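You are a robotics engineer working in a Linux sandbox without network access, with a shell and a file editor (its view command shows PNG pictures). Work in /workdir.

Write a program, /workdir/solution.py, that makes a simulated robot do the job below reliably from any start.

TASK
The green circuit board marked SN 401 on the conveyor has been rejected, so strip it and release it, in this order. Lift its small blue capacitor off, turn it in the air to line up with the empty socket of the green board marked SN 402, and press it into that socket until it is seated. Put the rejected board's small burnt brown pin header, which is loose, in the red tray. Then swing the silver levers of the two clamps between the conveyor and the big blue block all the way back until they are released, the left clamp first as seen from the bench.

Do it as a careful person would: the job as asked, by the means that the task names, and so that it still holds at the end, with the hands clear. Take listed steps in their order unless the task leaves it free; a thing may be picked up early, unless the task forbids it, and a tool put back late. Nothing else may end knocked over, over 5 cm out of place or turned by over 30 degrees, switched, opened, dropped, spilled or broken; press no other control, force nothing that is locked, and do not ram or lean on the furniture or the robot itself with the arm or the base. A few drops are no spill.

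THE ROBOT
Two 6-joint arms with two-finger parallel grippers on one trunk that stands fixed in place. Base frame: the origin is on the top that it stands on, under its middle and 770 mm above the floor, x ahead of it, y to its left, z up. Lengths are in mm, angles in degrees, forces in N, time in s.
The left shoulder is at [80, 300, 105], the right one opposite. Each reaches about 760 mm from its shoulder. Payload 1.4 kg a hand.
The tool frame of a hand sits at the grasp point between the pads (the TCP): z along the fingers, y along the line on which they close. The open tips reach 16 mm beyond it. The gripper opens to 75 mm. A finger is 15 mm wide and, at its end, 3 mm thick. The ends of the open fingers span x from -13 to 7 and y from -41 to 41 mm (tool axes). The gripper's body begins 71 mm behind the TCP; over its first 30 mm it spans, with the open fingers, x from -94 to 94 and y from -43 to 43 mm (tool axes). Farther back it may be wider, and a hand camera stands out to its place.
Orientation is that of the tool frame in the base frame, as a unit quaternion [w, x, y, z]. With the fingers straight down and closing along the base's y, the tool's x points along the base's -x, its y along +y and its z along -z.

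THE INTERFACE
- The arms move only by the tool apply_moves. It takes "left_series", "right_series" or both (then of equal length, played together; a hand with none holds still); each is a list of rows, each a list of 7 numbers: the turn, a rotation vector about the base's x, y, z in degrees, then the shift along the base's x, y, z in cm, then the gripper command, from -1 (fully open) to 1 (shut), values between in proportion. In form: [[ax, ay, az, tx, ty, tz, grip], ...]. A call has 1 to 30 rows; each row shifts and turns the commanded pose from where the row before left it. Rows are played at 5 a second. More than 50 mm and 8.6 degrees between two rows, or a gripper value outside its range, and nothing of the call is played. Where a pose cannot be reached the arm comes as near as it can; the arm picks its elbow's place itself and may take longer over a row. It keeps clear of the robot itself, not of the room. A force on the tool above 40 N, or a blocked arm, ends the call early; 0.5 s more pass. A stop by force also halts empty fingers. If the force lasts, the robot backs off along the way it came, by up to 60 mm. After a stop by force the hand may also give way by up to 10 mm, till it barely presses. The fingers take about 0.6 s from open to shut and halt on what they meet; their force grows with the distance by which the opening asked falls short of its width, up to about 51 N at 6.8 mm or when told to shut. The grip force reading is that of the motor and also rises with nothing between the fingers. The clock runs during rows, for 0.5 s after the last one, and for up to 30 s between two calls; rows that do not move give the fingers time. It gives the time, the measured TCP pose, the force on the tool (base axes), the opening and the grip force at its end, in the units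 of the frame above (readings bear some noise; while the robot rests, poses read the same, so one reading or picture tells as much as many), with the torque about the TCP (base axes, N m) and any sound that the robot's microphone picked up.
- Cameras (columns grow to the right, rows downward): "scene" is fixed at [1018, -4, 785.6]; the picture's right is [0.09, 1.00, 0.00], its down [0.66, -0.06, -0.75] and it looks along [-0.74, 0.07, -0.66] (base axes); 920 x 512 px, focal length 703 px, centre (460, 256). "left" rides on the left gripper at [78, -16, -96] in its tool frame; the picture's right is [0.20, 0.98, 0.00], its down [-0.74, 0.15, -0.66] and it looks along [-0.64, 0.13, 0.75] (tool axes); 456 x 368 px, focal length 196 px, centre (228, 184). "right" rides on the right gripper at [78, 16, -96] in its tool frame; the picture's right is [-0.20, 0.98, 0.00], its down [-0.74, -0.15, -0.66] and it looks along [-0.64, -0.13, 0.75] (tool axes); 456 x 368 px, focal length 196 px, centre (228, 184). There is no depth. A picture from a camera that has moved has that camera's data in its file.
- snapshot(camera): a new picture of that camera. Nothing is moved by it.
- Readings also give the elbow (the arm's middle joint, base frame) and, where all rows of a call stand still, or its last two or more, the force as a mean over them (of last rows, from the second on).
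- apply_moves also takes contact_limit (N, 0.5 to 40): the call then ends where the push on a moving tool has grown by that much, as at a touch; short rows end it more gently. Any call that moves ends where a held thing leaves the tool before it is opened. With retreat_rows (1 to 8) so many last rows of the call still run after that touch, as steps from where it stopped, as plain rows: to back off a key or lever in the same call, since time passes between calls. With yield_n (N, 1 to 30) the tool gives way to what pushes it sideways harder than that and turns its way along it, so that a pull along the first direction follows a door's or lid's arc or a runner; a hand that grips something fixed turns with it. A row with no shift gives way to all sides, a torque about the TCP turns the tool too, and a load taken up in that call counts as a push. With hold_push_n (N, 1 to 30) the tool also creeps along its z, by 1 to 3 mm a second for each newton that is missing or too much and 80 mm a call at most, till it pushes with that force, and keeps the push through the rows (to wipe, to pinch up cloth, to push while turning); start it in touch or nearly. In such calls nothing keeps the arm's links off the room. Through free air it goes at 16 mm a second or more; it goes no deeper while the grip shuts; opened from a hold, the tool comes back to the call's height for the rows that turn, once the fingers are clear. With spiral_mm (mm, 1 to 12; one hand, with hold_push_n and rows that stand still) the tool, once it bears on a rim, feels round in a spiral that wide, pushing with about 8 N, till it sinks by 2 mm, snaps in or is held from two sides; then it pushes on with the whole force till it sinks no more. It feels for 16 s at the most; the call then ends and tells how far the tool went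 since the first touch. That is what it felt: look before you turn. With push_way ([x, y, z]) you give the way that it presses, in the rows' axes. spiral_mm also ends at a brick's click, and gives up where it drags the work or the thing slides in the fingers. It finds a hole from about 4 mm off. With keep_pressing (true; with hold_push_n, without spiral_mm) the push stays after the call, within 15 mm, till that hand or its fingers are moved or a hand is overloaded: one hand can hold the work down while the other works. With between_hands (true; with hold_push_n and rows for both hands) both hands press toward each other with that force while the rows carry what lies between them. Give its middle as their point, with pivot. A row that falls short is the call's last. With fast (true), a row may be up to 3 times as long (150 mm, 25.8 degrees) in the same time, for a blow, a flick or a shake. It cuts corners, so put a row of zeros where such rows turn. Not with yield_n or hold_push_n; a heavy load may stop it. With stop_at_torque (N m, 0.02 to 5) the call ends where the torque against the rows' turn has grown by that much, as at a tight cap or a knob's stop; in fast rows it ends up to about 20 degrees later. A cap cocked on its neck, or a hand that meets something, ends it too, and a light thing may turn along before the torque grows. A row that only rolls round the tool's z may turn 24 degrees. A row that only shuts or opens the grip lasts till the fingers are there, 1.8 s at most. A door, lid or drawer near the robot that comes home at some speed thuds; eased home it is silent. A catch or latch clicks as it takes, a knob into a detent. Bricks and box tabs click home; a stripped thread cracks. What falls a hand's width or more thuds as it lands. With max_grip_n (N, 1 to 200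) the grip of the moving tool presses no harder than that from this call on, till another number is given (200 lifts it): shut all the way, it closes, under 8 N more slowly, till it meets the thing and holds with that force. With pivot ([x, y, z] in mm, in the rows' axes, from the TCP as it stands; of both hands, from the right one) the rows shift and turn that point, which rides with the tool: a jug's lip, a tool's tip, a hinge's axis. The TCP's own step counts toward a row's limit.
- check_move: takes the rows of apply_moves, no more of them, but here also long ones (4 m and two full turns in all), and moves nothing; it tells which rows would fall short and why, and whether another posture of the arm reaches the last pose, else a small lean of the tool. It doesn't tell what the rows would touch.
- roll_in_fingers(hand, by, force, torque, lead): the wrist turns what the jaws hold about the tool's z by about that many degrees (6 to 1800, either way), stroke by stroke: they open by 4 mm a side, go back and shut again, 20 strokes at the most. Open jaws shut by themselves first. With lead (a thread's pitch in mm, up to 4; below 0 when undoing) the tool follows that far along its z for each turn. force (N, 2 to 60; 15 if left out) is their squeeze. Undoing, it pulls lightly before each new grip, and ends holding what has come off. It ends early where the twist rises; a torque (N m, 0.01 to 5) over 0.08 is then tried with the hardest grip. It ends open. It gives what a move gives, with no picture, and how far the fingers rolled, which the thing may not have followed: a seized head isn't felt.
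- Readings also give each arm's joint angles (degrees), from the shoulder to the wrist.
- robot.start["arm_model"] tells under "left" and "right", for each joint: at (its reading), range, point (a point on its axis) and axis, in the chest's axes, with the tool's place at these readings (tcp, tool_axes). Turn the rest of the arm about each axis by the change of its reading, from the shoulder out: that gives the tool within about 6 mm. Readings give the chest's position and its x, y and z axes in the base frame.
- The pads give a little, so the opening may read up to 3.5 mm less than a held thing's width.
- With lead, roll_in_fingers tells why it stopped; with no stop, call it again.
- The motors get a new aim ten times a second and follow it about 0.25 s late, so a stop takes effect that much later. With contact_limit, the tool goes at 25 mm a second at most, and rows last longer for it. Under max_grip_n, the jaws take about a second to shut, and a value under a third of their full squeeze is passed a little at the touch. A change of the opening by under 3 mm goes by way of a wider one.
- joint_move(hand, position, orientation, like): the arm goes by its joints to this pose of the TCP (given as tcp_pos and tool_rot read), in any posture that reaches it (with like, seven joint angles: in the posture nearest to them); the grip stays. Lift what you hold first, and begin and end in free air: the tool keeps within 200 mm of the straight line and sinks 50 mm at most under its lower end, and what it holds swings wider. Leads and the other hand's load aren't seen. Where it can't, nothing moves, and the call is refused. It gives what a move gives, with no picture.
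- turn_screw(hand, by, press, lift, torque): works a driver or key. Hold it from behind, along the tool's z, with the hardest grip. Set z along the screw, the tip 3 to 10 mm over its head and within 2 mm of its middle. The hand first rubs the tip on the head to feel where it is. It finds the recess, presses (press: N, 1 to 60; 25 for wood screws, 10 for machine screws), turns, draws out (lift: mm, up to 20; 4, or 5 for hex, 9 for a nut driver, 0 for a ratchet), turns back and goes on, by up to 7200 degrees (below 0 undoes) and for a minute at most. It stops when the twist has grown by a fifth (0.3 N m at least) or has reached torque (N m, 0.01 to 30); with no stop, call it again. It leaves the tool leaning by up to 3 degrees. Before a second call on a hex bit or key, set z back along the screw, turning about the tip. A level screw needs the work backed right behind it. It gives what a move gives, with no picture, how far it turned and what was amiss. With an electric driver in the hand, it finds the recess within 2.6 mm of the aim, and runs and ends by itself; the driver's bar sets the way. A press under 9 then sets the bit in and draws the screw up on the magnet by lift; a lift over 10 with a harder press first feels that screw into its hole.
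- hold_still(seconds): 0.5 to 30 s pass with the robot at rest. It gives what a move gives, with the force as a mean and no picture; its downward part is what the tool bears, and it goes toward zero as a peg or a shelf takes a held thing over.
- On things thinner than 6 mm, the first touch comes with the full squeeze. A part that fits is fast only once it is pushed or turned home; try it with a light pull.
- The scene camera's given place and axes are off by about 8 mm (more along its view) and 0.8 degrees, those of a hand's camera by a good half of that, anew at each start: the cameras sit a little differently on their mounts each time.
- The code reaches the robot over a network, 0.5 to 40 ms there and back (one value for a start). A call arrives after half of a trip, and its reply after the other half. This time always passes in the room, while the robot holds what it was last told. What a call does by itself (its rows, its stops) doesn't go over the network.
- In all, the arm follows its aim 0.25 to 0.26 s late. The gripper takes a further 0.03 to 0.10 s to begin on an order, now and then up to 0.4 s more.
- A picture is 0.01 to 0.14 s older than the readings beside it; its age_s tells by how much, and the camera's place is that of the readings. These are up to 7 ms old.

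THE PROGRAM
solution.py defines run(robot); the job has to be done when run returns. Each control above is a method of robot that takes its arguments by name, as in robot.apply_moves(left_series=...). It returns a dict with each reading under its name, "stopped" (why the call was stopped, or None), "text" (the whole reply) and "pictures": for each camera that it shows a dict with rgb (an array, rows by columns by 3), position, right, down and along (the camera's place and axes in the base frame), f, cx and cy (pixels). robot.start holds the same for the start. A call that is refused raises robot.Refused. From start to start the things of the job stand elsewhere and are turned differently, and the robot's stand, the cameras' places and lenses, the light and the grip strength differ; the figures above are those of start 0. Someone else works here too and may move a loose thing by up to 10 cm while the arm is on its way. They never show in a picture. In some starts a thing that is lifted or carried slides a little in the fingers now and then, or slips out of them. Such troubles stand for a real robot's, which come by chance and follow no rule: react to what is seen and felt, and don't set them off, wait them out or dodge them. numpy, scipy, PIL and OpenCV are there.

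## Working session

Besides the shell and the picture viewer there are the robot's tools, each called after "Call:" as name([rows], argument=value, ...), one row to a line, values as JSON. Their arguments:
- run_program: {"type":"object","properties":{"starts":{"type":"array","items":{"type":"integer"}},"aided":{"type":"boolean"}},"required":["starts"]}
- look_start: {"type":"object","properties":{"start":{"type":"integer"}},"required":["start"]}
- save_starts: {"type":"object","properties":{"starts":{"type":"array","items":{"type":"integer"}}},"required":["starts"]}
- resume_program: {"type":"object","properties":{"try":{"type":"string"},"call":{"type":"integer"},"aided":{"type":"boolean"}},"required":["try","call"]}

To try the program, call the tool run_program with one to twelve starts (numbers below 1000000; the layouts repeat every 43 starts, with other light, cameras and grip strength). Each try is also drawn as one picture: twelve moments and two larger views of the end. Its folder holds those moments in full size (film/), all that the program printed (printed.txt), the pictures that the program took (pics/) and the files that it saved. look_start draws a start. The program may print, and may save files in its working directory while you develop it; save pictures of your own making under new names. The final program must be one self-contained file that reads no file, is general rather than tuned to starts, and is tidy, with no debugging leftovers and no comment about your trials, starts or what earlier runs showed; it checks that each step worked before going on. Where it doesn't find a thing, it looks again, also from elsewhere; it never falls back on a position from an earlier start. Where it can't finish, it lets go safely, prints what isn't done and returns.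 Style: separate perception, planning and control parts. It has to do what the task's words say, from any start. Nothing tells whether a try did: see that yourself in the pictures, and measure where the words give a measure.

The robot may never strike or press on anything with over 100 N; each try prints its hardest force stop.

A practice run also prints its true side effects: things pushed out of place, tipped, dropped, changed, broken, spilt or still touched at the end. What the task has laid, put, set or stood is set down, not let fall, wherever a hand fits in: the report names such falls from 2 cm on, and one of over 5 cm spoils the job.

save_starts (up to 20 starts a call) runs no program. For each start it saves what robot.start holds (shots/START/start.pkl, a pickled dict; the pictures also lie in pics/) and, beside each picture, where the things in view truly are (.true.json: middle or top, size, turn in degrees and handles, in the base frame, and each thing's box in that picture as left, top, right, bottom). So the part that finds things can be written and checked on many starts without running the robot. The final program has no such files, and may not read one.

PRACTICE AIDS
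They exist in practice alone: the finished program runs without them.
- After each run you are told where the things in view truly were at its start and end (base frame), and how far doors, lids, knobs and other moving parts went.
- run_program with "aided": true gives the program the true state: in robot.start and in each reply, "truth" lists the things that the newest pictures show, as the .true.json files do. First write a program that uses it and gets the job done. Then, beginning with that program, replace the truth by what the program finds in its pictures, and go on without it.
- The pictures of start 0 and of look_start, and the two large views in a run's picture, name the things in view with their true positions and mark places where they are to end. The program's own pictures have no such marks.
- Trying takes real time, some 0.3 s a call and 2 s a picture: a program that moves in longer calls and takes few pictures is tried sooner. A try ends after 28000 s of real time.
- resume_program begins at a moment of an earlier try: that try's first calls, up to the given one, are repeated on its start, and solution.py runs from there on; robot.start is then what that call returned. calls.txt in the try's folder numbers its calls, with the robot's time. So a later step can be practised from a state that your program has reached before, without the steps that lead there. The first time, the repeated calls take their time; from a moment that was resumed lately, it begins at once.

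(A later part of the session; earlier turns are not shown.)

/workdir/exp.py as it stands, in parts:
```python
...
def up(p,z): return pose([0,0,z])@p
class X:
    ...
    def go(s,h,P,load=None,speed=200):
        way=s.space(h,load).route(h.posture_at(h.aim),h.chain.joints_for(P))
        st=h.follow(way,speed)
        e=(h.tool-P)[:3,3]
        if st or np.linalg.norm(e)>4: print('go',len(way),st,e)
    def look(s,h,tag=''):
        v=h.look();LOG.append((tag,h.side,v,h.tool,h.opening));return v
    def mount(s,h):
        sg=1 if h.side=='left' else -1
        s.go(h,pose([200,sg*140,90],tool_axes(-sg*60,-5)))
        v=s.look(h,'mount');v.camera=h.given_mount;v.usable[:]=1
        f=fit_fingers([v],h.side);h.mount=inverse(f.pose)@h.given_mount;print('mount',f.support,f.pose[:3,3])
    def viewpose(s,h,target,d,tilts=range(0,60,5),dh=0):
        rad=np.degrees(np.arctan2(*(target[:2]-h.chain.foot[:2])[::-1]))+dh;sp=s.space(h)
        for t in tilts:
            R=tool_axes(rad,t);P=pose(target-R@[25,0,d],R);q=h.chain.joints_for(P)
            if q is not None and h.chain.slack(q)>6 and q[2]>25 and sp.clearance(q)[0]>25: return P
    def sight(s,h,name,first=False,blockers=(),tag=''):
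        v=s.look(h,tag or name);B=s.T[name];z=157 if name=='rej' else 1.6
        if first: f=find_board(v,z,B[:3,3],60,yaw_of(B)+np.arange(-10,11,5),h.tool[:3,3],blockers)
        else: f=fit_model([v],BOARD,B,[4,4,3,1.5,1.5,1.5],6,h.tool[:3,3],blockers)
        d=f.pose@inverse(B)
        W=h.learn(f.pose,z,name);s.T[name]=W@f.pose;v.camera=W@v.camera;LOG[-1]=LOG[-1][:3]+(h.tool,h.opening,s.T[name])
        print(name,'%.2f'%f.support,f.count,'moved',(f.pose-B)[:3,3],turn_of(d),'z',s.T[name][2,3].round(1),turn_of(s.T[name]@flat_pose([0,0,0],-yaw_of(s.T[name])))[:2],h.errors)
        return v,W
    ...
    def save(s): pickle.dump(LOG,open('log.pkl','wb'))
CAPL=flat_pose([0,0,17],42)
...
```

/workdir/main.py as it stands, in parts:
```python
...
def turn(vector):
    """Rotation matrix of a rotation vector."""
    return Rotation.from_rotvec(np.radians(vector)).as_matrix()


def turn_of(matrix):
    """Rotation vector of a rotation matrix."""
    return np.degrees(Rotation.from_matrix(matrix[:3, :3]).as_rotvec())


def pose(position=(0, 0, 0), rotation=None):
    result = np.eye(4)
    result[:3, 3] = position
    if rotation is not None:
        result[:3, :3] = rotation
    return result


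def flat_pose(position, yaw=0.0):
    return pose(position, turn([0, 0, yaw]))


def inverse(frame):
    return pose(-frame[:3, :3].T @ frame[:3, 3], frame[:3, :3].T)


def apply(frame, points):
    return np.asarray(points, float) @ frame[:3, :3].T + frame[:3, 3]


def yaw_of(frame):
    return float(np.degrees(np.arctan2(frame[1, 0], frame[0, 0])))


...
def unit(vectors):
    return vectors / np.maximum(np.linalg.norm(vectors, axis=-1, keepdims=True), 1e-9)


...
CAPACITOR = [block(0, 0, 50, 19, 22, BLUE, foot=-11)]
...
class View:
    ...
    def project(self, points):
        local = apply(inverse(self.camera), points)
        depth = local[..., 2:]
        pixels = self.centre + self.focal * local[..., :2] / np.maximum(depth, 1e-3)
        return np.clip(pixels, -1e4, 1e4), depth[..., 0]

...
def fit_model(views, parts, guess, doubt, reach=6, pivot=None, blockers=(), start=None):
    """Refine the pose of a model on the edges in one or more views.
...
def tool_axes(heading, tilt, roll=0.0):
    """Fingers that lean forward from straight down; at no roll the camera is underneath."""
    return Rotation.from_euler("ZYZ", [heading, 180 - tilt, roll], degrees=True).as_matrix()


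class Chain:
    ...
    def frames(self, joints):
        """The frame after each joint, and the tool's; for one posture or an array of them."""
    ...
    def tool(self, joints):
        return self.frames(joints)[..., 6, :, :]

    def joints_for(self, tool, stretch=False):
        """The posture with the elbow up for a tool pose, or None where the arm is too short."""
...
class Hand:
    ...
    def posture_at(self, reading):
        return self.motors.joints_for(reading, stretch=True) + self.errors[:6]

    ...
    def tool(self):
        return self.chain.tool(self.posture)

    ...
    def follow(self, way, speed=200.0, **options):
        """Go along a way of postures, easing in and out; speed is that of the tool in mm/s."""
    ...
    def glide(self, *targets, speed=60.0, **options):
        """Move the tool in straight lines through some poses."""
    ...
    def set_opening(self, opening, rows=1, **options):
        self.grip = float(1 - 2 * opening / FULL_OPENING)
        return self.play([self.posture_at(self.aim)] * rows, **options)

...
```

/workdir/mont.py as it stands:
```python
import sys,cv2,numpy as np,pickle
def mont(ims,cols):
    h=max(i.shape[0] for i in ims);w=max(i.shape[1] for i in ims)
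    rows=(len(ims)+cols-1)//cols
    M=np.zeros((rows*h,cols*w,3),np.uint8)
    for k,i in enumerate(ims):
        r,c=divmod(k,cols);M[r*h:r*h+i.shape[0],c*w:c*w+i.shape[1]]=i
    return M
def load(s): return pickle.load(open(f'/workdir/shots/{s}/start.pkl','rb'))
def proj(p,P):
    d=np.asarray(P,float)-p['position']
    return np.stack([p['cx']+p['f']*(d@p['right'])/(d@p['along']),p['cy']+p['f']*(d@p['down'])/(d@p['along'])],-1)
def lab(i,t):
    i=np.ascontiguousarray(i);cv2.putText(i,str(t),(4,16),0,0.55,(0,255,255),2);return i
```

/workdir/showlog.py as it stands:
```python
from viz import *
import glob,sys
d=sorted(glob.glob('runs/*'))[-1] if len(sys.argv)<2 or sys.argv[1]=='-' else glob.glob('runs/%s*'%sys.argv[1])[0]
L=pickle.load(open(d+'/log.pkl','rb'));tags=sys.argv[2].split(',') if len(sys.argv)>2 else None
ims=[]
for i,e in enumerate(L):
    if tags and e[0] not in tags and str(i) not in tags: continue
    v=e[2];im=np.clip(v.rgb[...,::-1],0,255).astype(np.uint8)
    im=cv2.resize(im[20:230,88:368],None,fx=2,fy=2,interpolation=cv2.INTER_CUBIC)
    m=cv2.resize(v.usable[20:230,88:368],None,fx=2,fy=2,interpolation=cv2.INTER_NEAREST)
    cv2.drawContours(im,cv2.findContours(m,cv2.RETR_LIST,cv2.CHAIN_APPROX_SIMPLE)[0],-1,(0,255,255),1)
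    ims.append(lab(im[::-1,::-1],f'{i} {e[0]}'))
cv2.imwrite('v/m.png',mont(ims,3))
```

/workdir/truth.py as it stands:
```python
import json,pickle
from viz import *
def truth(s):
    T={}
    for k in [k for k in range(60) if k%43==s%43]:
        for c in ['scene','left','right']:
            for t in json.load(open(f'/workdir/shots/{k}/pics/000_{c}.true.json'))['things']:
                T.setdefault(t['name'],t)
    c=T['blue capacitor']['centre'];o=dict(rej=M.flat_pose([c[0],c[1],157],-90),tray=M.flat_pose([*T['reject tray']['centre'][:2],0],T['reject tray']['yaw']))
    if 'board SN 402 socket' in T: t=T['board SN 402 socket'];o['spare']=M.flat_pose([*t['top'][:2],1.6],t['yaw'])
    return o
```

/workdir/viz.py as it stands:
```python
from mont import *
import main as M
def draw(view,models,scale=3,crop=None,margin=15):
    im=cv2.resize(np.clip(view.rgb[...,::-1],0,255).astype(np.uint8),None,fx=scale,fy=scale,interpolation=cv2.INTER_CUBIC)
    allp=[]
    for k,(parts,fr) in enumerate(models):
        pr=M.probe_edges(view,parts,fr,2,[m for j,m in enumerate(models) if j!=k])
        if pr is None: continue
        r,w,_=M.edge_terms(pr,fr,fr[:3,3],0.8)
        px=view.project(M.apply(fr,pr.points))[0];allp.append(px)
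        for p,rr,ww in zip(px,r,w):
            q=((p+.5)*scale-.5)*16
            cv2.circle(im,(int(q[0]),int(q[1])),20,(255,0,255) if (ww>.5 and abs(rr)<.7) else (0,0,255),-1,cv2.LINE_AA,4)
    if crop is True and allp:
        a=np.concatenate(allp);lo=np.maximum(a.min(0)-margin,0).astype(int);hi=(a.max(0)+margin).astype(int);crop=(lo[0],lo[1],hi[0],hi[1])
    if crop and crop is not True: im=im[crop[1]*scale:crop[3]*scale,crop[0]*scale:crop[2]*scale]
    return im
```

View /workdir/v/m1.png

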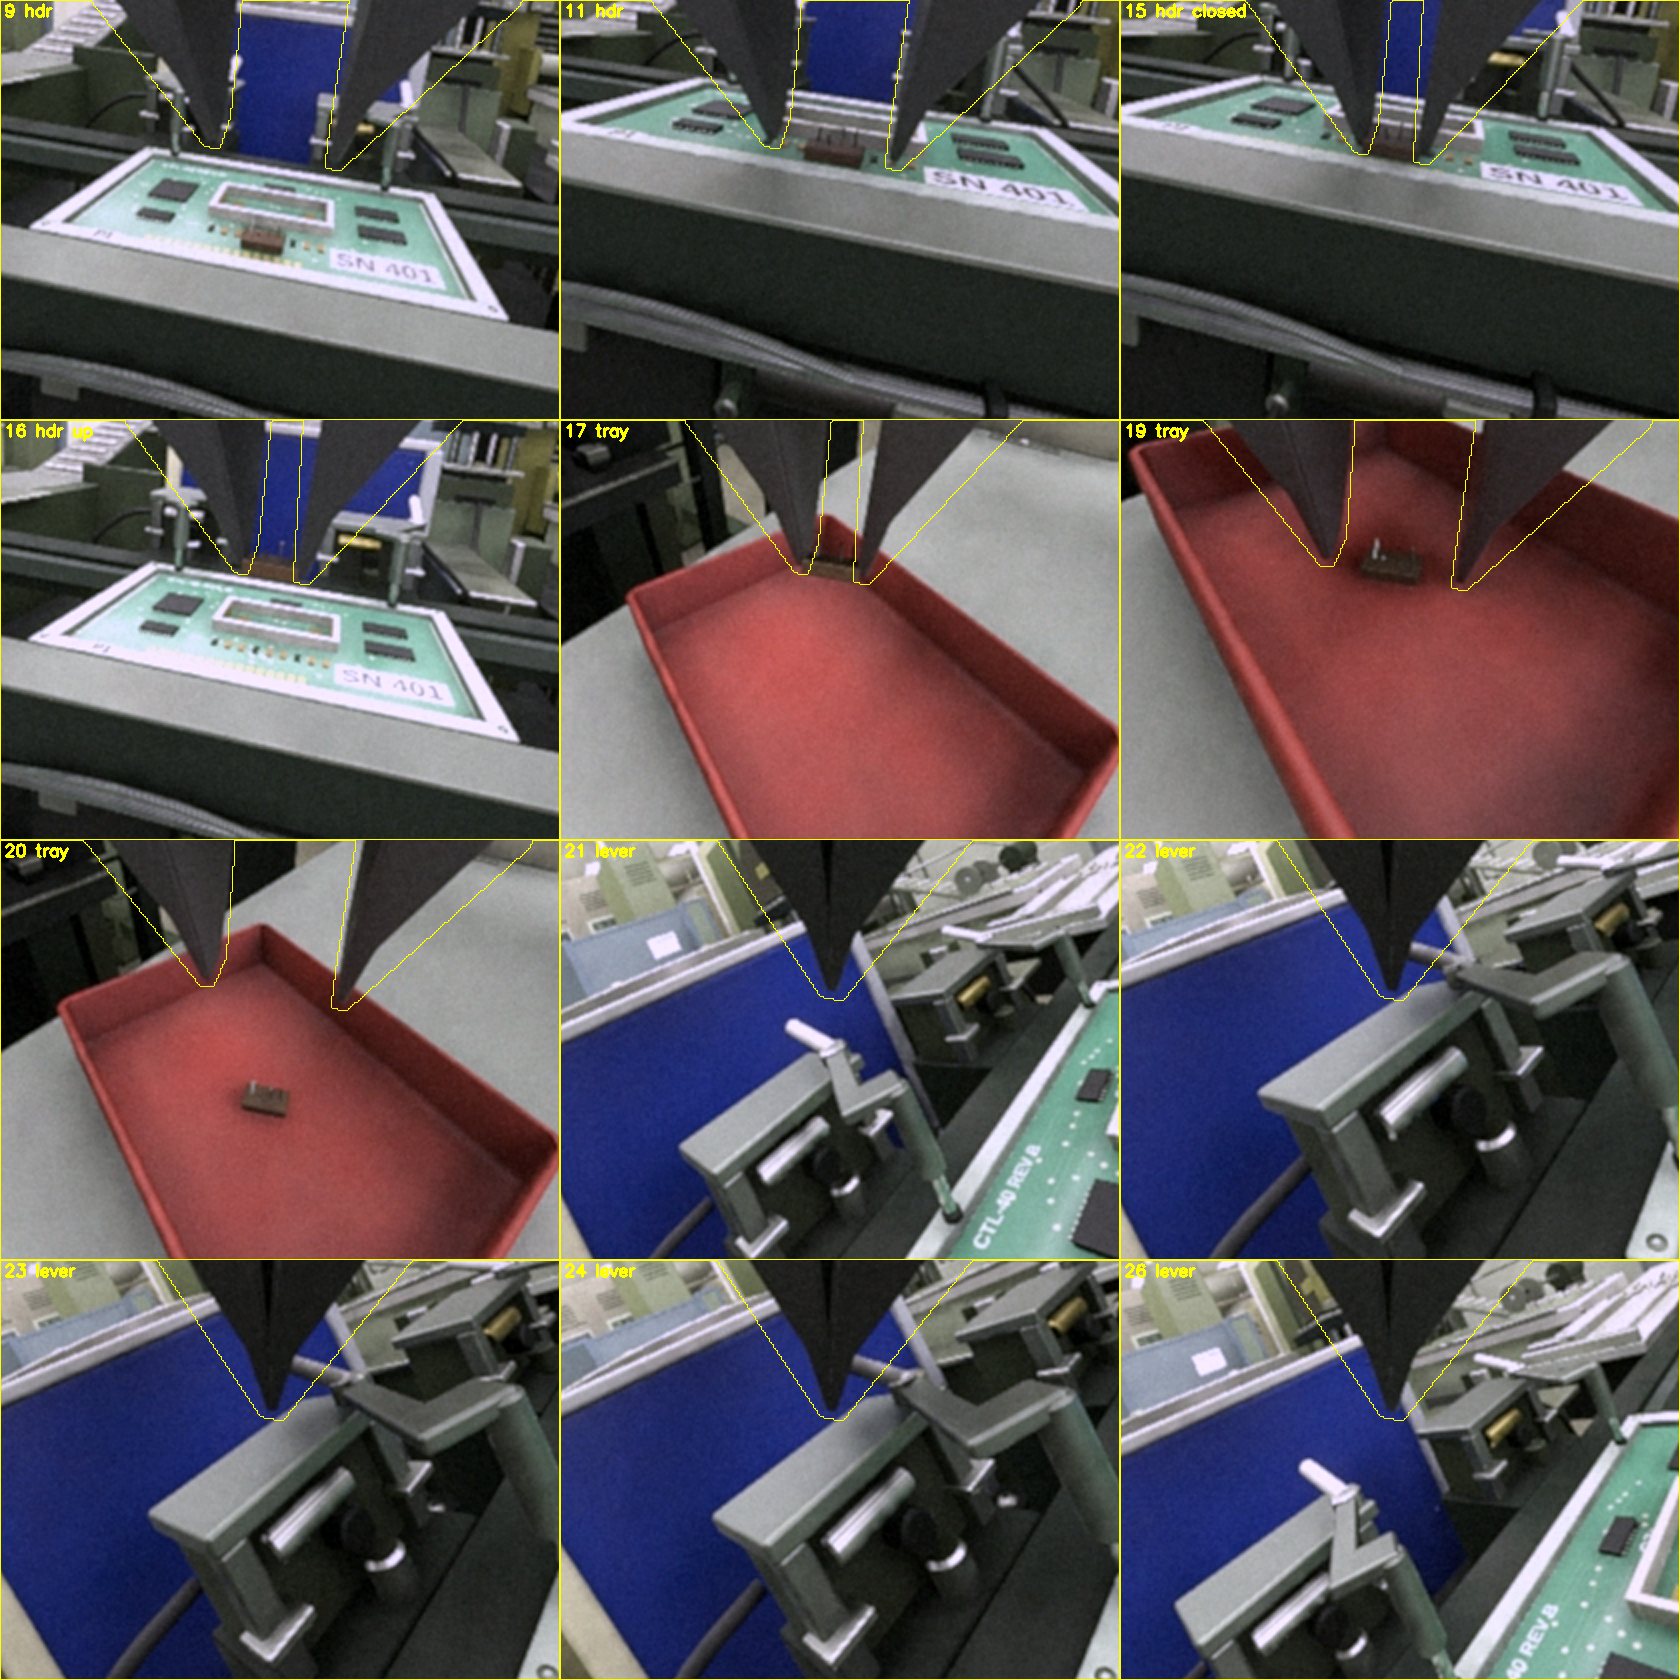

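```bash
cd /workdir; export OMP_NUM_THREADS=1; cat > t8.py <<'E'
from viz import *
L=pickle.load(open('runs/015_start9/log.pkl','rb'))
S=None;ims=[]
for i,e in enumerate(L):
    if len(e)>5 and e[5][2,3]>100: S=e[5]@M.flat_pose([0,0,0],90)
    if i in (9,21,22,26,27,28):
        v=e[2];piv=[93,52,45] if i<27 else [93,-75,43]
        c=v.project(M.apply(S,np.add(piv,[-15,5,-8])))[0].astype(int);x0,y0=max(c[0]-50,0),max(c[1]-50,0)
        im=np.clip(v.rgb[y0:y0+100,x0:x0+100,::-1],0,255).astype(np.uint8);im=cv2.resize(im,None,fx=6,fy=6,interpolation=cv2.INTER_CUBIC)
        for p,col in (([0,0,-4],(0,0,255)),([17,0,10],(0,255,0)),([-49,16,-33],(255,0,255))):
            q=(v.project(M.apply(S,np.add(piv,p)))[0]-[x0,y0]+.5)*6-.5;cv2.circle(im,(int(q[0]),int(q[1])),3,col,-1)
        print(i,x0,y0,(M.inverse(S)@v.camera)[:3,3].round());ims.append(lab(im[::-1,::-1],i))
cv2.imwrite('v/m.png',mont(ims,3))
E
python t8.py; python showlog.py 015 6,7,8; cp v/m.png v/m1.png; python t8.py >/dev/null
```

```text
9 210 132 [-177.  -15.   97.]
21 168 60 [-44. 133.  96.]
22 123 100 [  6. 138.  70.]
26 193 40 [-48. 111.  98.]
27 163 55 [-29.  26.  72.]
28 126 115 [21. 28. 46.]
```

View /workdir/v/m.png

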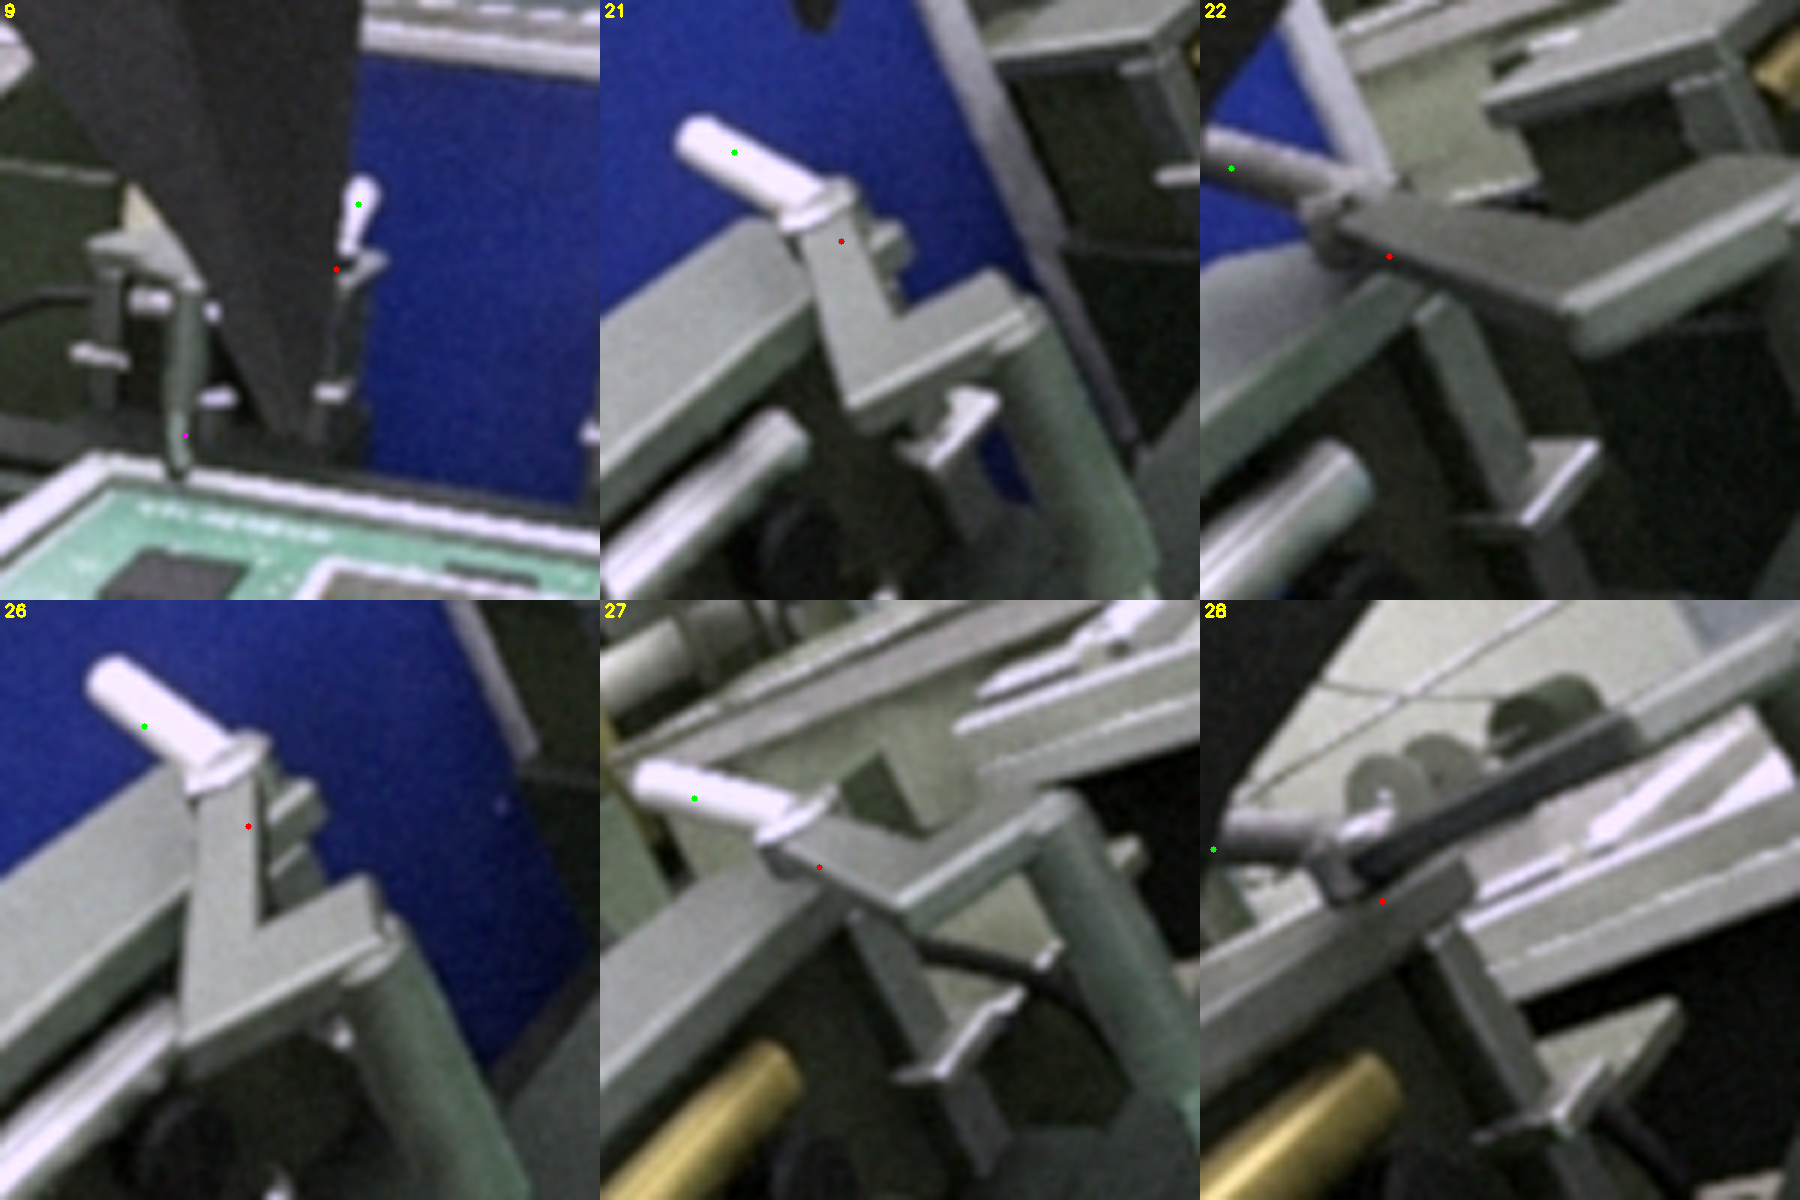

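View /workdir/v/m1.png

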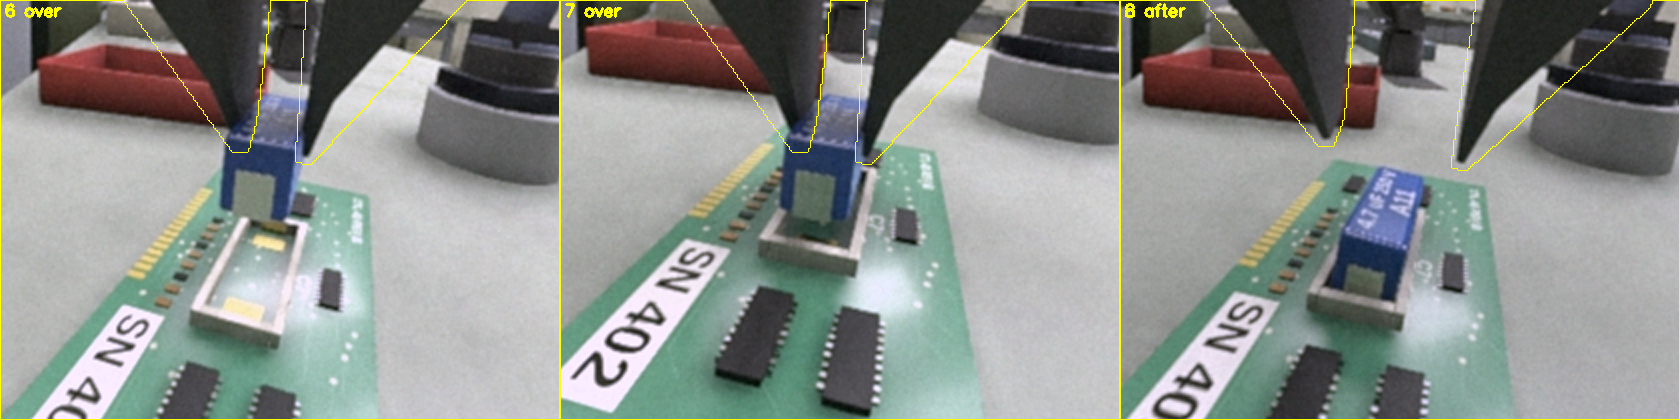

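```bash
cd /workdir; export OMP_NUM_THREADS=1; cat > t9.py <<'E'
from viz import *
np.set_printoptions(precision=2,suppress=True,linewidth=170)
ims=[]
for run,idx in (('015_start9',(6,7,8)),('013_start3',(11,12,13))):
  L=pickle.load(open(f'runs/{run}/log.pkl','rb'));B=None
  for i,e in enumerate(L):
    if len(e)>5 and e[5][2,3]<100: B=e[5]
    if i in idx:
        v=e[2];ok=i in(8,12,13)
        cap=B@M.pose([0,0,11]) if ok else e[3]@M.inverse(M.pose([-5,0,9.3],M.tool_axes(0,36)))@M.pose([0,0,0])
        if not ok:
            R=M.tool_axes(0,36);c=R@[1,0,9];cap=e[3]@M.inverse(M.pose([-c[0],0,-1-(R@[7,0,16])[2]],R))
        fb=M.fit_model([v],M.BOARD,B,[6,6,3,2,2,2],8,blockers=[(M.CAPACITOR,cap)])
        if ok: cap=fb.pose@M.pose([0,0,11])
        if e[4]<25: v.usable[:]=1
        f=M.fit_model([v],M.CAPACITOR,cap,[2,2,3,3,3,3],4,blockers=[(M.BOARD,fb.pose)]);r=M.inverse(fb.pose)@f.pose
        print(run,i,fb.support,f.support,f.count,r[:3,3],M.turn_of(r@M.flat_pose([0,0,0],round(M.yaw_of(r)/180)*180)),f.spread)
        c=v.project(f.pose[:3,3])[0].astype(int)
        ims.append(draw(v,[(M.BOARD,fb.pose),(M.CAPACITOR,f.pose)],6,(c[0]-50,c[1]-55,c[0]+50,c[1]+45))[::-1,::-1])
cv2.imwrite('v/m.png',mont(ims,3))
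E
python t9.py
```

```text
015_start9 6 0.8288100208768268 0.7534246575342466 55 [ 2.77 -0.6  49.2 ] [ 0.28 -1.1   3.84] [0.33 1.08 0.53 0.59 0.93 0.41]
015_start9 7 0.8642714570858283 0.6944444444444444 50 [ 0.21 -1.2  23.59] [ 0.96 -1.29  2.19] [0.35 1.07 0.52 0.61 0.92 0.42]
015_start9 8 0.8310679611650486 0.9761904761904762 41 [-0.17  1.52 10.68] [-2.82  1.36 -0.12] [0.58 1.63 0.93 1.22 1.58 0.55]
013_start3 11 0.8690228690228691 0.7538461538461538 49 [-0.55 -1.21 21.86] [-0.38 -0.56  0.61] [0.99 0.89 0.57 1.   0.76 0.47]
013_start3 12 0.7940503432494279 0.8055555555555556 29 [-0.34 -0.86 11.66] [0.75 3.16 2.59] [1.42 1.33 0.6  1.41 1.33 0.59]
013_start3 13 0.9124236252545825 1.0 35 [ 0.07 -0.25 10.67] [ 0.94 -1.34  1.01] [1.32 1.24 0.95 1.69 1.41 0.55]
```

View /workdir/v/m.png

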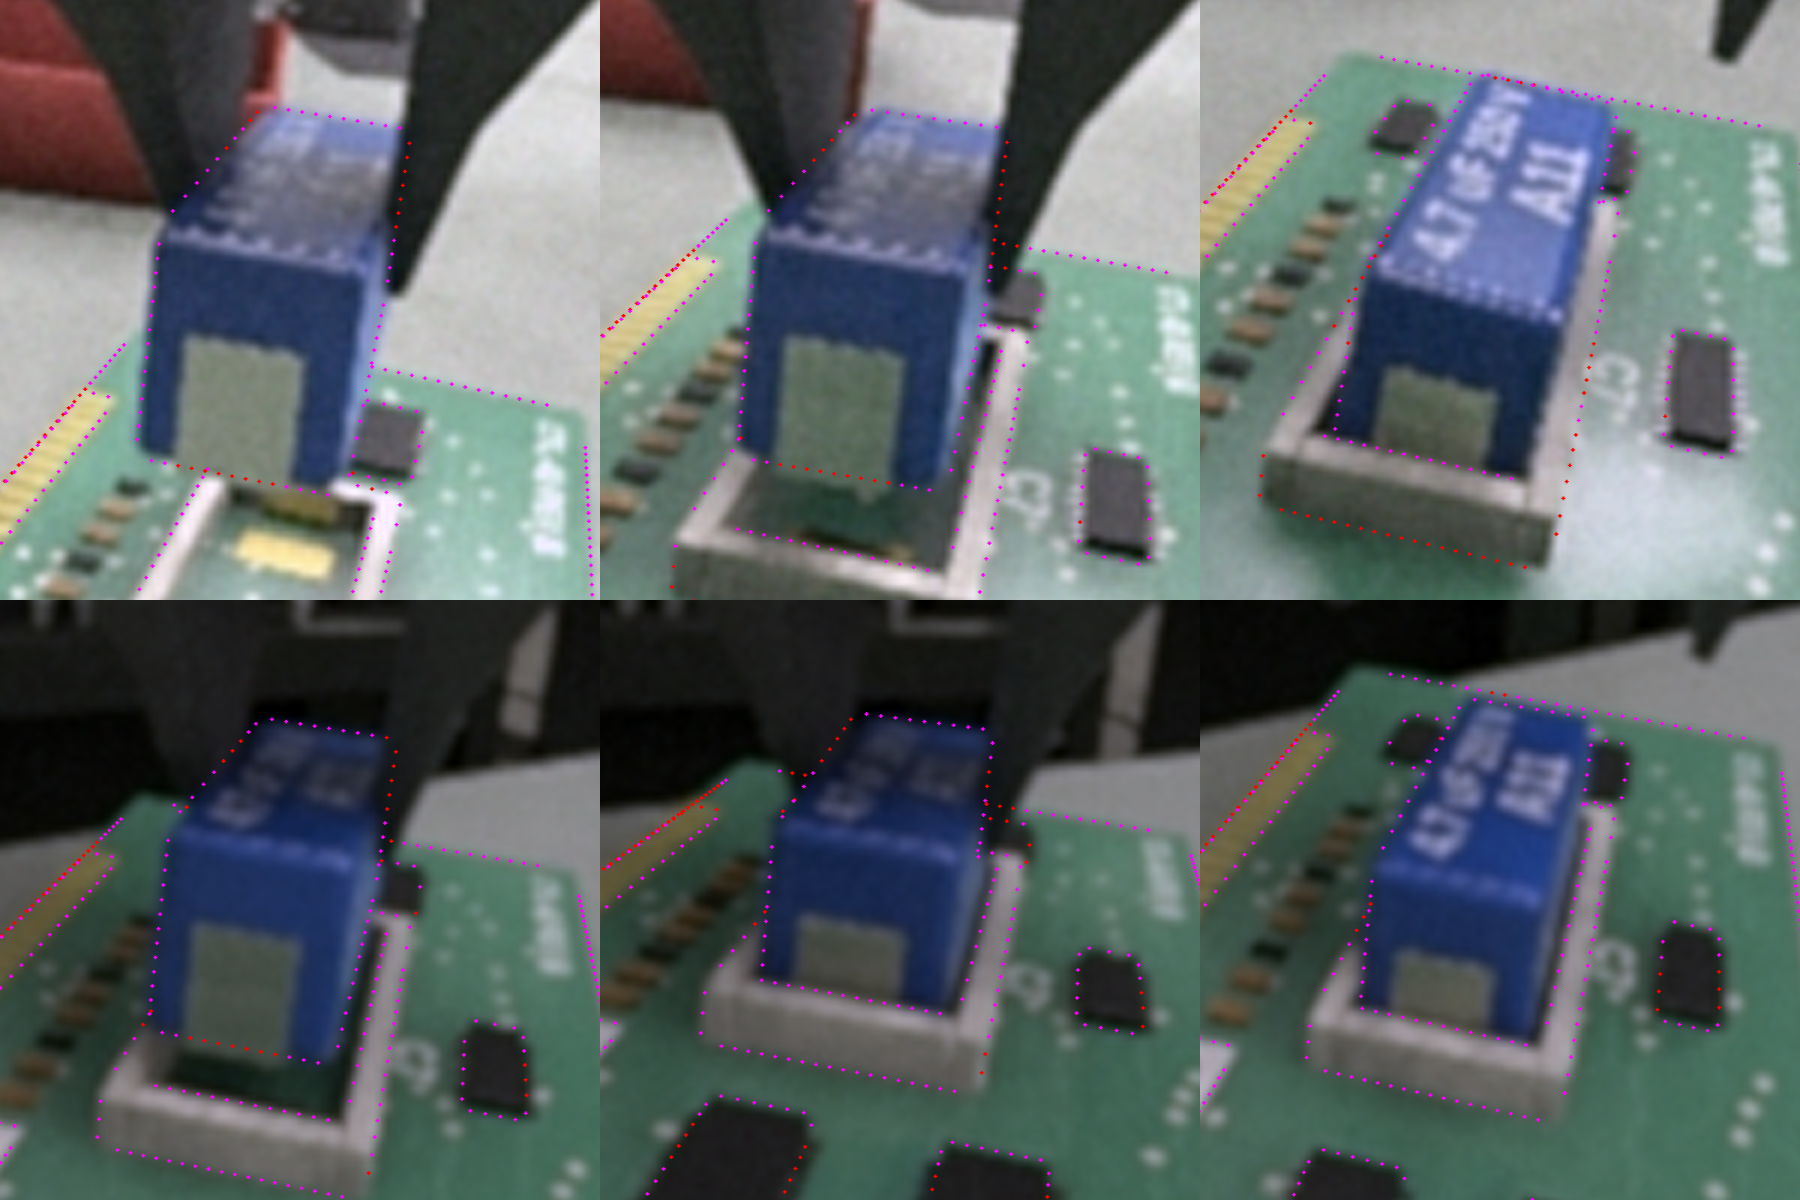

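```bash
cd /workdir; export OMP_NUM_THREADS=1
cat > solution.py <<'E'
import sys
sys.path.insert(0,'/workdir')
from exp import *
def run(robot):
    x=X(robot)
    try: job(x,robot)
    finally: x.save()
def job(x,robot):
    import io,contextlib
    T=x.T;quiet=lambda:contextlib.redirect_stdout(io.StringIO());h=x.H['left']
    with quiet():
        x.mount(h)
        x.go(h,x.viewpose(h,T['spare'][:3,3],110));x.sight(h,'spare',True)
        x.go(h,x.viewpose(h,T['rej'][:3,3],120));x.sight(h,'rej',True,[(CAPACITOR,T['rej']@CAPL)])
    h.set_opening(0)
    S=lambda:T['rej']@flat_pose([0,0,0],90)
    def now(name):
        r=robot.snapshot(camera='scene');t=r['truth'];t=t['things'] if isinstance(t,dict) else t
        return [a['now'] for a in t if a['name']==name+' swing clamp']
    K=[]
    for name,piv in (('left',[93,52,0]),('right',[93,-75,-2])):
        P=apply(S(),piv);rad=np.degrees(np.arctan2(P[1]-300,P[0]-60))
        def lp(a,z,back=0,r=23):
            R=tool_axes(rad,tilt,45);return S()@pose(np.array(piv)+[r*np.cos(np.radians(a))-back,r*np.sin(np.radians(a)),z]-R@[4,0,16],R)
        for tilt in range(45,85,2):
            qs=[h.chain.joints_for(lp(*a)) for a in ((35,48),(-50,48),(35,70,30),(-50,65,10))]
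            if all(q is not None and q[2]>28 for q in qs): break
        x.go(h,lp(35,75,50))
        with quiet(): x.sight(h,'rej',tag='lever')
        h.glide(lp(35,60,10),lp(35,50),lp(12,50));q0=h.posture_at(h.aim);P0=h.tool
        F=h.chain.frames(q0);A=np.einsum('kij,kj->ki',F[:6,:3,:3],h.chain.AXES);J=np.cross(A,apply(F[6],[2,0,10])-F[:6,:3,3])/1000
        for f in (5,10,14,18,22,26,30,34):
            dq=np.degrees(J@[0,-f,0]/[400,400,400,15,15,15])
            st=h.follow([h.posture_at(h.aim),q0+dq],25);n=now(name)
            print(f,st,n,(h.tool-P0)[:3,3],h.posture-q0,h.force,h.reply.get('sound'));K.append((h.posture,h.posture_at(h.aim),h.reply))
            if st or np.linalg.norm((h.tool-P0)[:3,3])>15: break
        x.look(h,'lever')
        h.follow([h.posture_at(h.aim),h.posture],50);h.glide(up(h.goal,20),lp(-30,80,60));x.look(h,'lever')
    pickle.dump(K,open('k.pkl','wb'))
E
```

```text
(no output)
```

Call:
run_program(starts=[9], aided=true)

```text
start 9: the program ran to its end; ended at 52 s after 43 calls; force stops 0; side effects: none; picture: runs/016_start9/film.png
truly, at the start (base frame, mm): blue capacitor middle [524.0, 74.0, 174.0], turned -48.0 degrees; board SN 402 socket top [206.0, 107.0, 2.0], turned 62.0 degrees; burnt pin header middle [495.0, 74.0, 162.0], turned -90.0 degrees; reject tray middle [230.0, -108.0, 16.0], turned -16.0 degrees; left swing clamp middle [594.0, 137.0, 199.0], turned to 58.0 degrees (shut 0.0, open 58.0); right swing clamp middle [594.0, 9.0, 198.0], turned to 58.0 degrees (shut 0.0, open 58.0); board carrier middle [524.0, -426.0, 156.0], turned -90.0 degrees; left clamp piston middle [568.0, 142.0, 169.0], slid to 1.6 (shut 0.0, open 4.0); circuit board middle [524.0, 74.0, 159.0],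 turned -90.0 degrees; board carrier middle [524.0, 74.0, 156.0], turned -90.0 degrees; circuit board middle [206.0, 107.0, 4.0], turned 62.0 degrees; board carrier middle [524.0, 609.0, 156.0], turned -90.0 degrees
truly, at the end (base frame, mm): blue capacitor middle [524.0, 74.0, 174.0], turned -48.0 degrees; board SN 402 socket top [206.0, 107.0, 2.0], turned 62.0 degrees; reject tray middle [230.0, -108.0, 16.0], turned -16.0 degrees; left swing clamp middle [595.0, 137.0, 199.0], turned to 56.2 degrees (shut 0.0, open 58.0); right swing clamp middle [614.0, 23.0, 198.0], turned to -0.0 degrees (shut 0.0, open 58.0); circuit board middle [524.0, 74.0, 159.0], turned -90.0 degrees; board carrier middle [524.0, 74.0, 156.0], turned -90.0 degrees; board carrier middle [524.0, -426.0, 156.0], turned -90.0 degrees; circuit board middle [206.0, 107.0, 4.0], turned 62.0 degrees
truly, parts that move: left swing clamp turns from 0 (shut) to 58 (open) degrees: 58 at the start, 55.8 to 58 on the way, 56.2 at the end; right swing clamp turns from 0 (shut) to 58 (open) degrees: 58 at the start, -0 to 58 on the way, -0 at the end; left clamp piston slides from 0 (shut) to 4 (open) mm: 1.6 at the start, 1.6 to 1.6 on the way, 1.6 at the end; left socket contact slides from 0 (shut) to 2 (open) mm: -0 at the start, -0 to -0 on the way, -0 at the end; lamp switch turns from 0 (shut) to 90 (open) degrees: 0 at the start, 0 to 0 on the way, 0 at the end; main switch turns from 0 (shut) to 90 (open) degrees: 90 at the start, 90 to 90 on the way, 90 at the end; right socket contact slides from 0 (shut) to 2 (open) mm: -0 at the start, -0 to -0 on the way, -0 at the end; reverse button slides from 0 (shut) to 3 (open) mm: -0 at the start, -0 to -0 on the way, -0 at the end
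5 None [57.7] [-0.3 -1.5 -0.3] [-0.  -1.1  0.8  0.3 -0.5  0. ] [-12.4   6.9   2.6] None
10 None [57.3] [ 0.1 -4.6  0.7] [-0.2 -0.8 -0.   0.6  0.  -0.2] [-3.6  6.5 10.2] None
14 None [56.8] [ 0.9 -9.1  3.8] [-0.3 -0.8 -0.2  0.1  0.9 -0.1] [-6.3  9.4  6.4] None
18 None [56.2] [  1.4 -12.7   5. ] [-0.5 -0.9  0.1 -0.7  1.4 -0.1] [-7.4 13.5  4.8] None
22 None [55.8] [ -3.7 -66.7   6.9] [-1.8 -0.3  0.4 -4.7 14.1 -1.7] [-6.3  1.9 -2.4] None
5 None [57.7] [-1.  -2.8  0.1] [-0.  -0.3  0.1  0.4 -0.  -0.1] [-6.8  8.1 -2.2] None
10 None [57.4] [-1.2 -4.1  0.6] [ 0.   0.1 -0.8  1.1  0.6 -0.2] [-7.5 10.6 -3.5] None
14 None [56.9] [-1.8 -6.   0.2] [-0.1 -0.2  0.1  0.3  0.9 -0.3] [0.1 9.3 4.2] None
18 None [56.3] [-2.4 -7.8  1.1] [-0.2 -0.1 -0.4  0.6  1.3 -0.1] [ 2.8 11.   5.6] None
22 None [55.6] [ -2.9 -10.2   0.5] [-0.3  0.1 -0.6  0.7  1.5 -0.3] [ 2.3 14.6  5.8] None
26 None [-0.0] [-20.2 -77.1  22.8] [-2.2  0.5 -1.1 -6.4 16.4 -1.9] [-4.4  2.5 -2.5] None
```

```bash
cd /workdir; export OMP_NUM_THREADS=1
cat > solution.py <<'E'
import sys
sys.path.insert(0,'/workdir')
from exp import *
def run(robot):
    x=X(robot)
    try: job(x,robot)
    finally: x.save()
def job(x,robot):
    import io,contextlib
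    T=x.T;quiet=lambda:contextlib.redirect_stdout(io.StringIO());h=x.H['left']
    with quiet():
        x.mount(h)
        x.go(h,x.viewpose(h,T['spare'][:3,3],110));x.sight(h,'spare',True)
        x.go(h,x.viewpose(h,T['rej'][:3,3],120));x.sight(h,'rej',True,[(CAPACITOR,T['rej']@CAPL)])
    S=lambda:T['rej']@flat_pose([0,0,0],90)
    def now(name):
        r=robot.snapshot(camera='scene');t=r['truth'];t=t['things'] if isinstance(t,dict) else t
        return [a['now'] for a in t if a['name']==name+' swing clamp']
    for name,piv in (('left',[93,52,45.5]),('right',[93,-75,43.5])):
        h.set_opening(26)
        P=apply(S(),piv);rad=np.degrees(np.arctan2(P[1]-300,P[0]-60))
        def lp(a,back=0,z=0):
            rod=turn([0,0,a])@[.87,0,.49];ez=tool_axes(rad,tilt)[:,2];ey=unit(np.cross(rod,ez));R=np.c_[np.cross(ey,ez),ey,ez]
            return S()@pose(np.array(piv)+19*rod+[0,0,z]-R@[1,0,8+back],R)
        for tilt in range(45,85,2):
            qs=[h.chain.joints_for(lp(*a)) for a in ((0,),(-58,),(0,30,15),(-58,30,15))]
            if all(q is not None and q[2]>25 for q in qs): break
        print('tilt',tilt)
        x.go(h,lp(0,70,20))
        with quiet(): x.sight(h,'rej',tag='lever')
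        h.glide(lp(0,25,8))
        with quiet(): x.sight(h,'rej',tag='lever')
        h.glide(lp(0),speed=25);x.look(h,'lever');h.set_opening(0);print(h.opening,now(name));x.look(h,'lever')
        for a in (-4,-8,-12,-16,-22,-30,-40,-50,-58,-64):
            st=h.glide(lp(a),speed=25)
            print(a,st,now(name),(h.tool-lp(a))[:3,3],turn_of(h.tool@inverse(lp(a))),h.force,h.reply['left_torque'],h.opening,h.reply.get('sound') or '')
        x.look(h,'lever');h.glide(lp(-58));h.set_opening(26);h.glide(lp(-58,25,10),lp(-30,70,20));x.look(h,'lever')
    x.go(h,x.viewpose(h,T['rej'][:3,3]+[40,0,20],120));x.sight(h,'rej')
E
```

```text
(no output)
```

Call:
run_program(starts=[9], aided=true)

```text
start 9: the program ran to its end; ended at 93 s after 78 calls; force stops 0; side effects: none; picture: runs/017_start9/film.png
truly, at the start (base frame, mm): blue capacitor middle [524.0, 74.0, 174.0], turned -48.0 degrees; board SN 402 socket top [206.0, 107.0, 2.0], turned 62.0 degrees; burnt pin header middle [495.0, 74.0, 162.0], turned -90.0 degrees; reject tray middle [230.0, -108.0, 16.0], turned -16.0 degrees; left swing clamp middle [594.0, 137.0, 199.0], turned to 58.0 degrees (shut 0.0, open 58.0); right swing clamp middle [594.0, 9.0, 198.0], turned to 58.0 degrees (shut 0.0, open 58.0); board carrier middle [524.0, -426.0, 156.0], turned -90.0 degrees; left clamp piston middle [568.0, 142.0, 169.0], slid to 1.6 (shut 0.0, open 4.0); circuit board middle [524.0, 74.0, 159.0], turned -90.0 degrees; board carrier middle [524.0, 74.0, 156.0], turned -90.0 degrees; circuit board middle [206.0, 107.0, 4.0], turned 62.0 degrees; board carrier middle [524.0, 609.0, 156.0], turned -90.0 degrees
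truly, at the end (base frame, mm): blue capacitor middle [530.0, 82.0, 174.0], turned -47.0 degrees; board SN 402 socket top [206.0, 107.0, 2.0], turned 62.0 degrees; burnt pin header middle [497.0, 76.0, 162.0], turned -90.0 degrees; reject tray middle [230.0, -108.0, 16.0], turned -16.0 degrees; left swing clamp middle [614.0, 151.0, 199.0], turned to 0.6 degrees (shut 0.0, open 58.0); right swing clamp middle [614.0, 23.0, 198.0], turned to -0.0 degrees (shut 0.0, open 58.0); circuit board middle [526.0, 76.0, 159.0], turned -90.0 degrees; board carrier middle [524.0, 74.0, 156.0], turned -90.0 degrees; right socket contact middle [526.0, 50.0, 159.0], slid to -0.0 (shut 0.0, open 2.0); right clamp piston middle [605.0, 49.0, 170.0], slid to -0.0 (shut 0.0, open 4.0); left clamp piston middle [604.0, 176.0, 170.0], slid to -0.0 (shut 0.0, open 4.0); board carrier middle [524.0, -426.0, 156.0], turned -90.0 degrees; small pin header middle [625.0, -358.0, 165.0], turned -115.0 degrees; small pin header middle [631.0, -406.0, 165.0], turned -71.0 degrees; small pin header middle [625.0, -430.0, 165.0], turned -74.0 degrees; small pin header middle [657.0, -386.0, 165.0], turned -80.0 degrees
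truly, parts that move: left swing clamp turns from 0 (shut) to 58 (open) degrees: 58 at the start, 0 to 58 on the way, 0.6 at the end; right swing clamp turns from 0 (shut) to 58 (open) degrees: 58 at the start, -0 to 58 on the way, -0 at the end; left clamp piston slides from 0 (shut) to 4 (open) mm: 1.6 at the start, -0 to 1.6 on the way, -0 at the end; left socket contact slides from 0 (shut) to 2 (open) mm: -0 at the start, -0 to -0 on the way, -0 at the end; lamp switch turns from 0 (shut) to 90 (open) degrees: 0 at the start, 0 to 0 on the way, 0 at the end; main switch turns from 0 (shut) to 90 (open) degrees: 90 at the start, 90 to 90 on the way, 90 at the end; right socket contact slides from 0 (shut) to 2 (open) mm: -0 at the start, -0 to -0 on the way, -0 at the end; reverse button slides from 0 (shut) to 3 (open) mm: -0 at the start, -0 to -0 on the way, -0 at the end
tilt 53
5.8 [57.8]
-4 None [57.4] [-1.9 -3.4  2.8] [-3.   0.7  1.2] [-1.  -0.8  1.6] [-0.24, 0.44, 0.24] 5.8 
-8 None [55.8] [-2.2 -3.9  2.4] [-4.2  0.8  2.3] [ 4.4 -2.4  5.3] [-0.43, 0.61, 0.42] 5.8 
-12 None [47.6] [-2.  -4.1  2.1] [-2.2  0.3  0.1] [ 2.6 -0.6  6. ] [-0.19, 0.26, 0.03] 5.7 
-16 None [43.5] [-2.  -3.7  2.3] [-2.1  0.4 -0.1] [-6.2  1.3 -0.3] [-0.23, 0.04, 0.02] 5.7 
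-22 None [37.5] [-2.  -3.4  2.4] [-1.7  0.3 -0.2] [ 2.  -0.9  5.6] [-0.18, 0.07, 0.01] 5.7 
-30 None [30.0] [-2.1 -2.7  2.6] [-1.7  0.4  0.2] [ 3.1 -1.5  5.3] [-0.15, -0.01, 0.02] 5.5 
-40 None [21.2] [-1.9 -3.3  2.6] [-1.9  0.3  0.2] [-6.1  2.3 -0.5] [-0.32, -0.33, 0.07] 5.8 
-50 None [12.6] [-1.7 -1.9  2.2] [-2.2  0.4  0.5] [ 1.2 -0.4  4.3] [-0.33, -0.18, 0.09] 5.8 
-58 None [5.2] [-2.1 -2.2  2.6] [-2.1  0.5  0.3] [ 3.  -1.2  4.5] [-0.35, -0.14, 0.02] 5.8 
-64 None [0.0] [-2.  -3.6  2.6] [-2.2  0.6  0.4] [-8.9  3.6 -0.1] [-0.43, -0.29, 0.0] 5.8 
tilt 63
5.8 [57.9]
-4 None [57.4] [-1.8 -4.9  9.1] [-3.2  0.7  1. ] [-7.1  3.1 -0.5] [-0.31, 0.35, 0.18] 5.8 
-8 None [56.5] [-2.5 -4.7  8.8] [-4.   0.8  1.5] [-7.1  3.1 -0.6] [-0.35, 0.54, 0.32] 6.0 
-12 None [55.3] [-2.2 -3.6  9.2] [-3.9  1.1  1.6] [ 0.  -1.1  5.9] [-0.24, 0.58, 0.36] 6.5 
-16 None [41.8] [-1.9 -5.3  9.4] [-2.4 -0.  -0.4] [ 3.6 -1.5  7.1] [0.01, 0.42, -0.02] 5.8 
-22 None [36.1] [-1.9 -5.3  9.2] [-2.5  0.  -0.3] [-6.7  2.8 -0.4] [-0.2, 0.13, 0.01] 5.5 
-30 None [28.4] [-1.9 -5.1  9. ] [-2.2  0.1 -0.3] [-8.4  3.  -1.2] [-0.21, 0.04, 0.07] 5.7 
-40 None [18.5] [-2.4 -5.6  8.6] [-2.   0.4 -0.8] [ 1.5 -3.1  6.8] [-0.1, 0.21, 0.01] 5.8 
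-50 None [10.4] [-2.6 -5.5  8.6] [-2.5  0.4 -0.1] [ 2.5 -4.2  7.5] [0.28, 0.85, 0.31] 5.5 
-58 None [3.2] [-2.7 -5.9  8.3] [-2.2  0.6 -0.1] [-8.4  3.5 -0.4] [-0.3, -0.09, 0.07] 5.8 
-64 None [-0.0] [-2.2 -5.7  8.3] [-3.   0.9  0.4] [-9.8  2.9  0.2] [-0.36, -0.09, 0.14] 5.8 
go 2 None [ 0.2 -1.2  3.8]
rej 0.77 284 moved [ 1.8 -0.3  2.1] [-0.3 -0.9  1. ] z 158.6 [ 0.  -0.2] [ 0.   0.2 -0.5  0.2 -1.5  2.8 -2.2]
```

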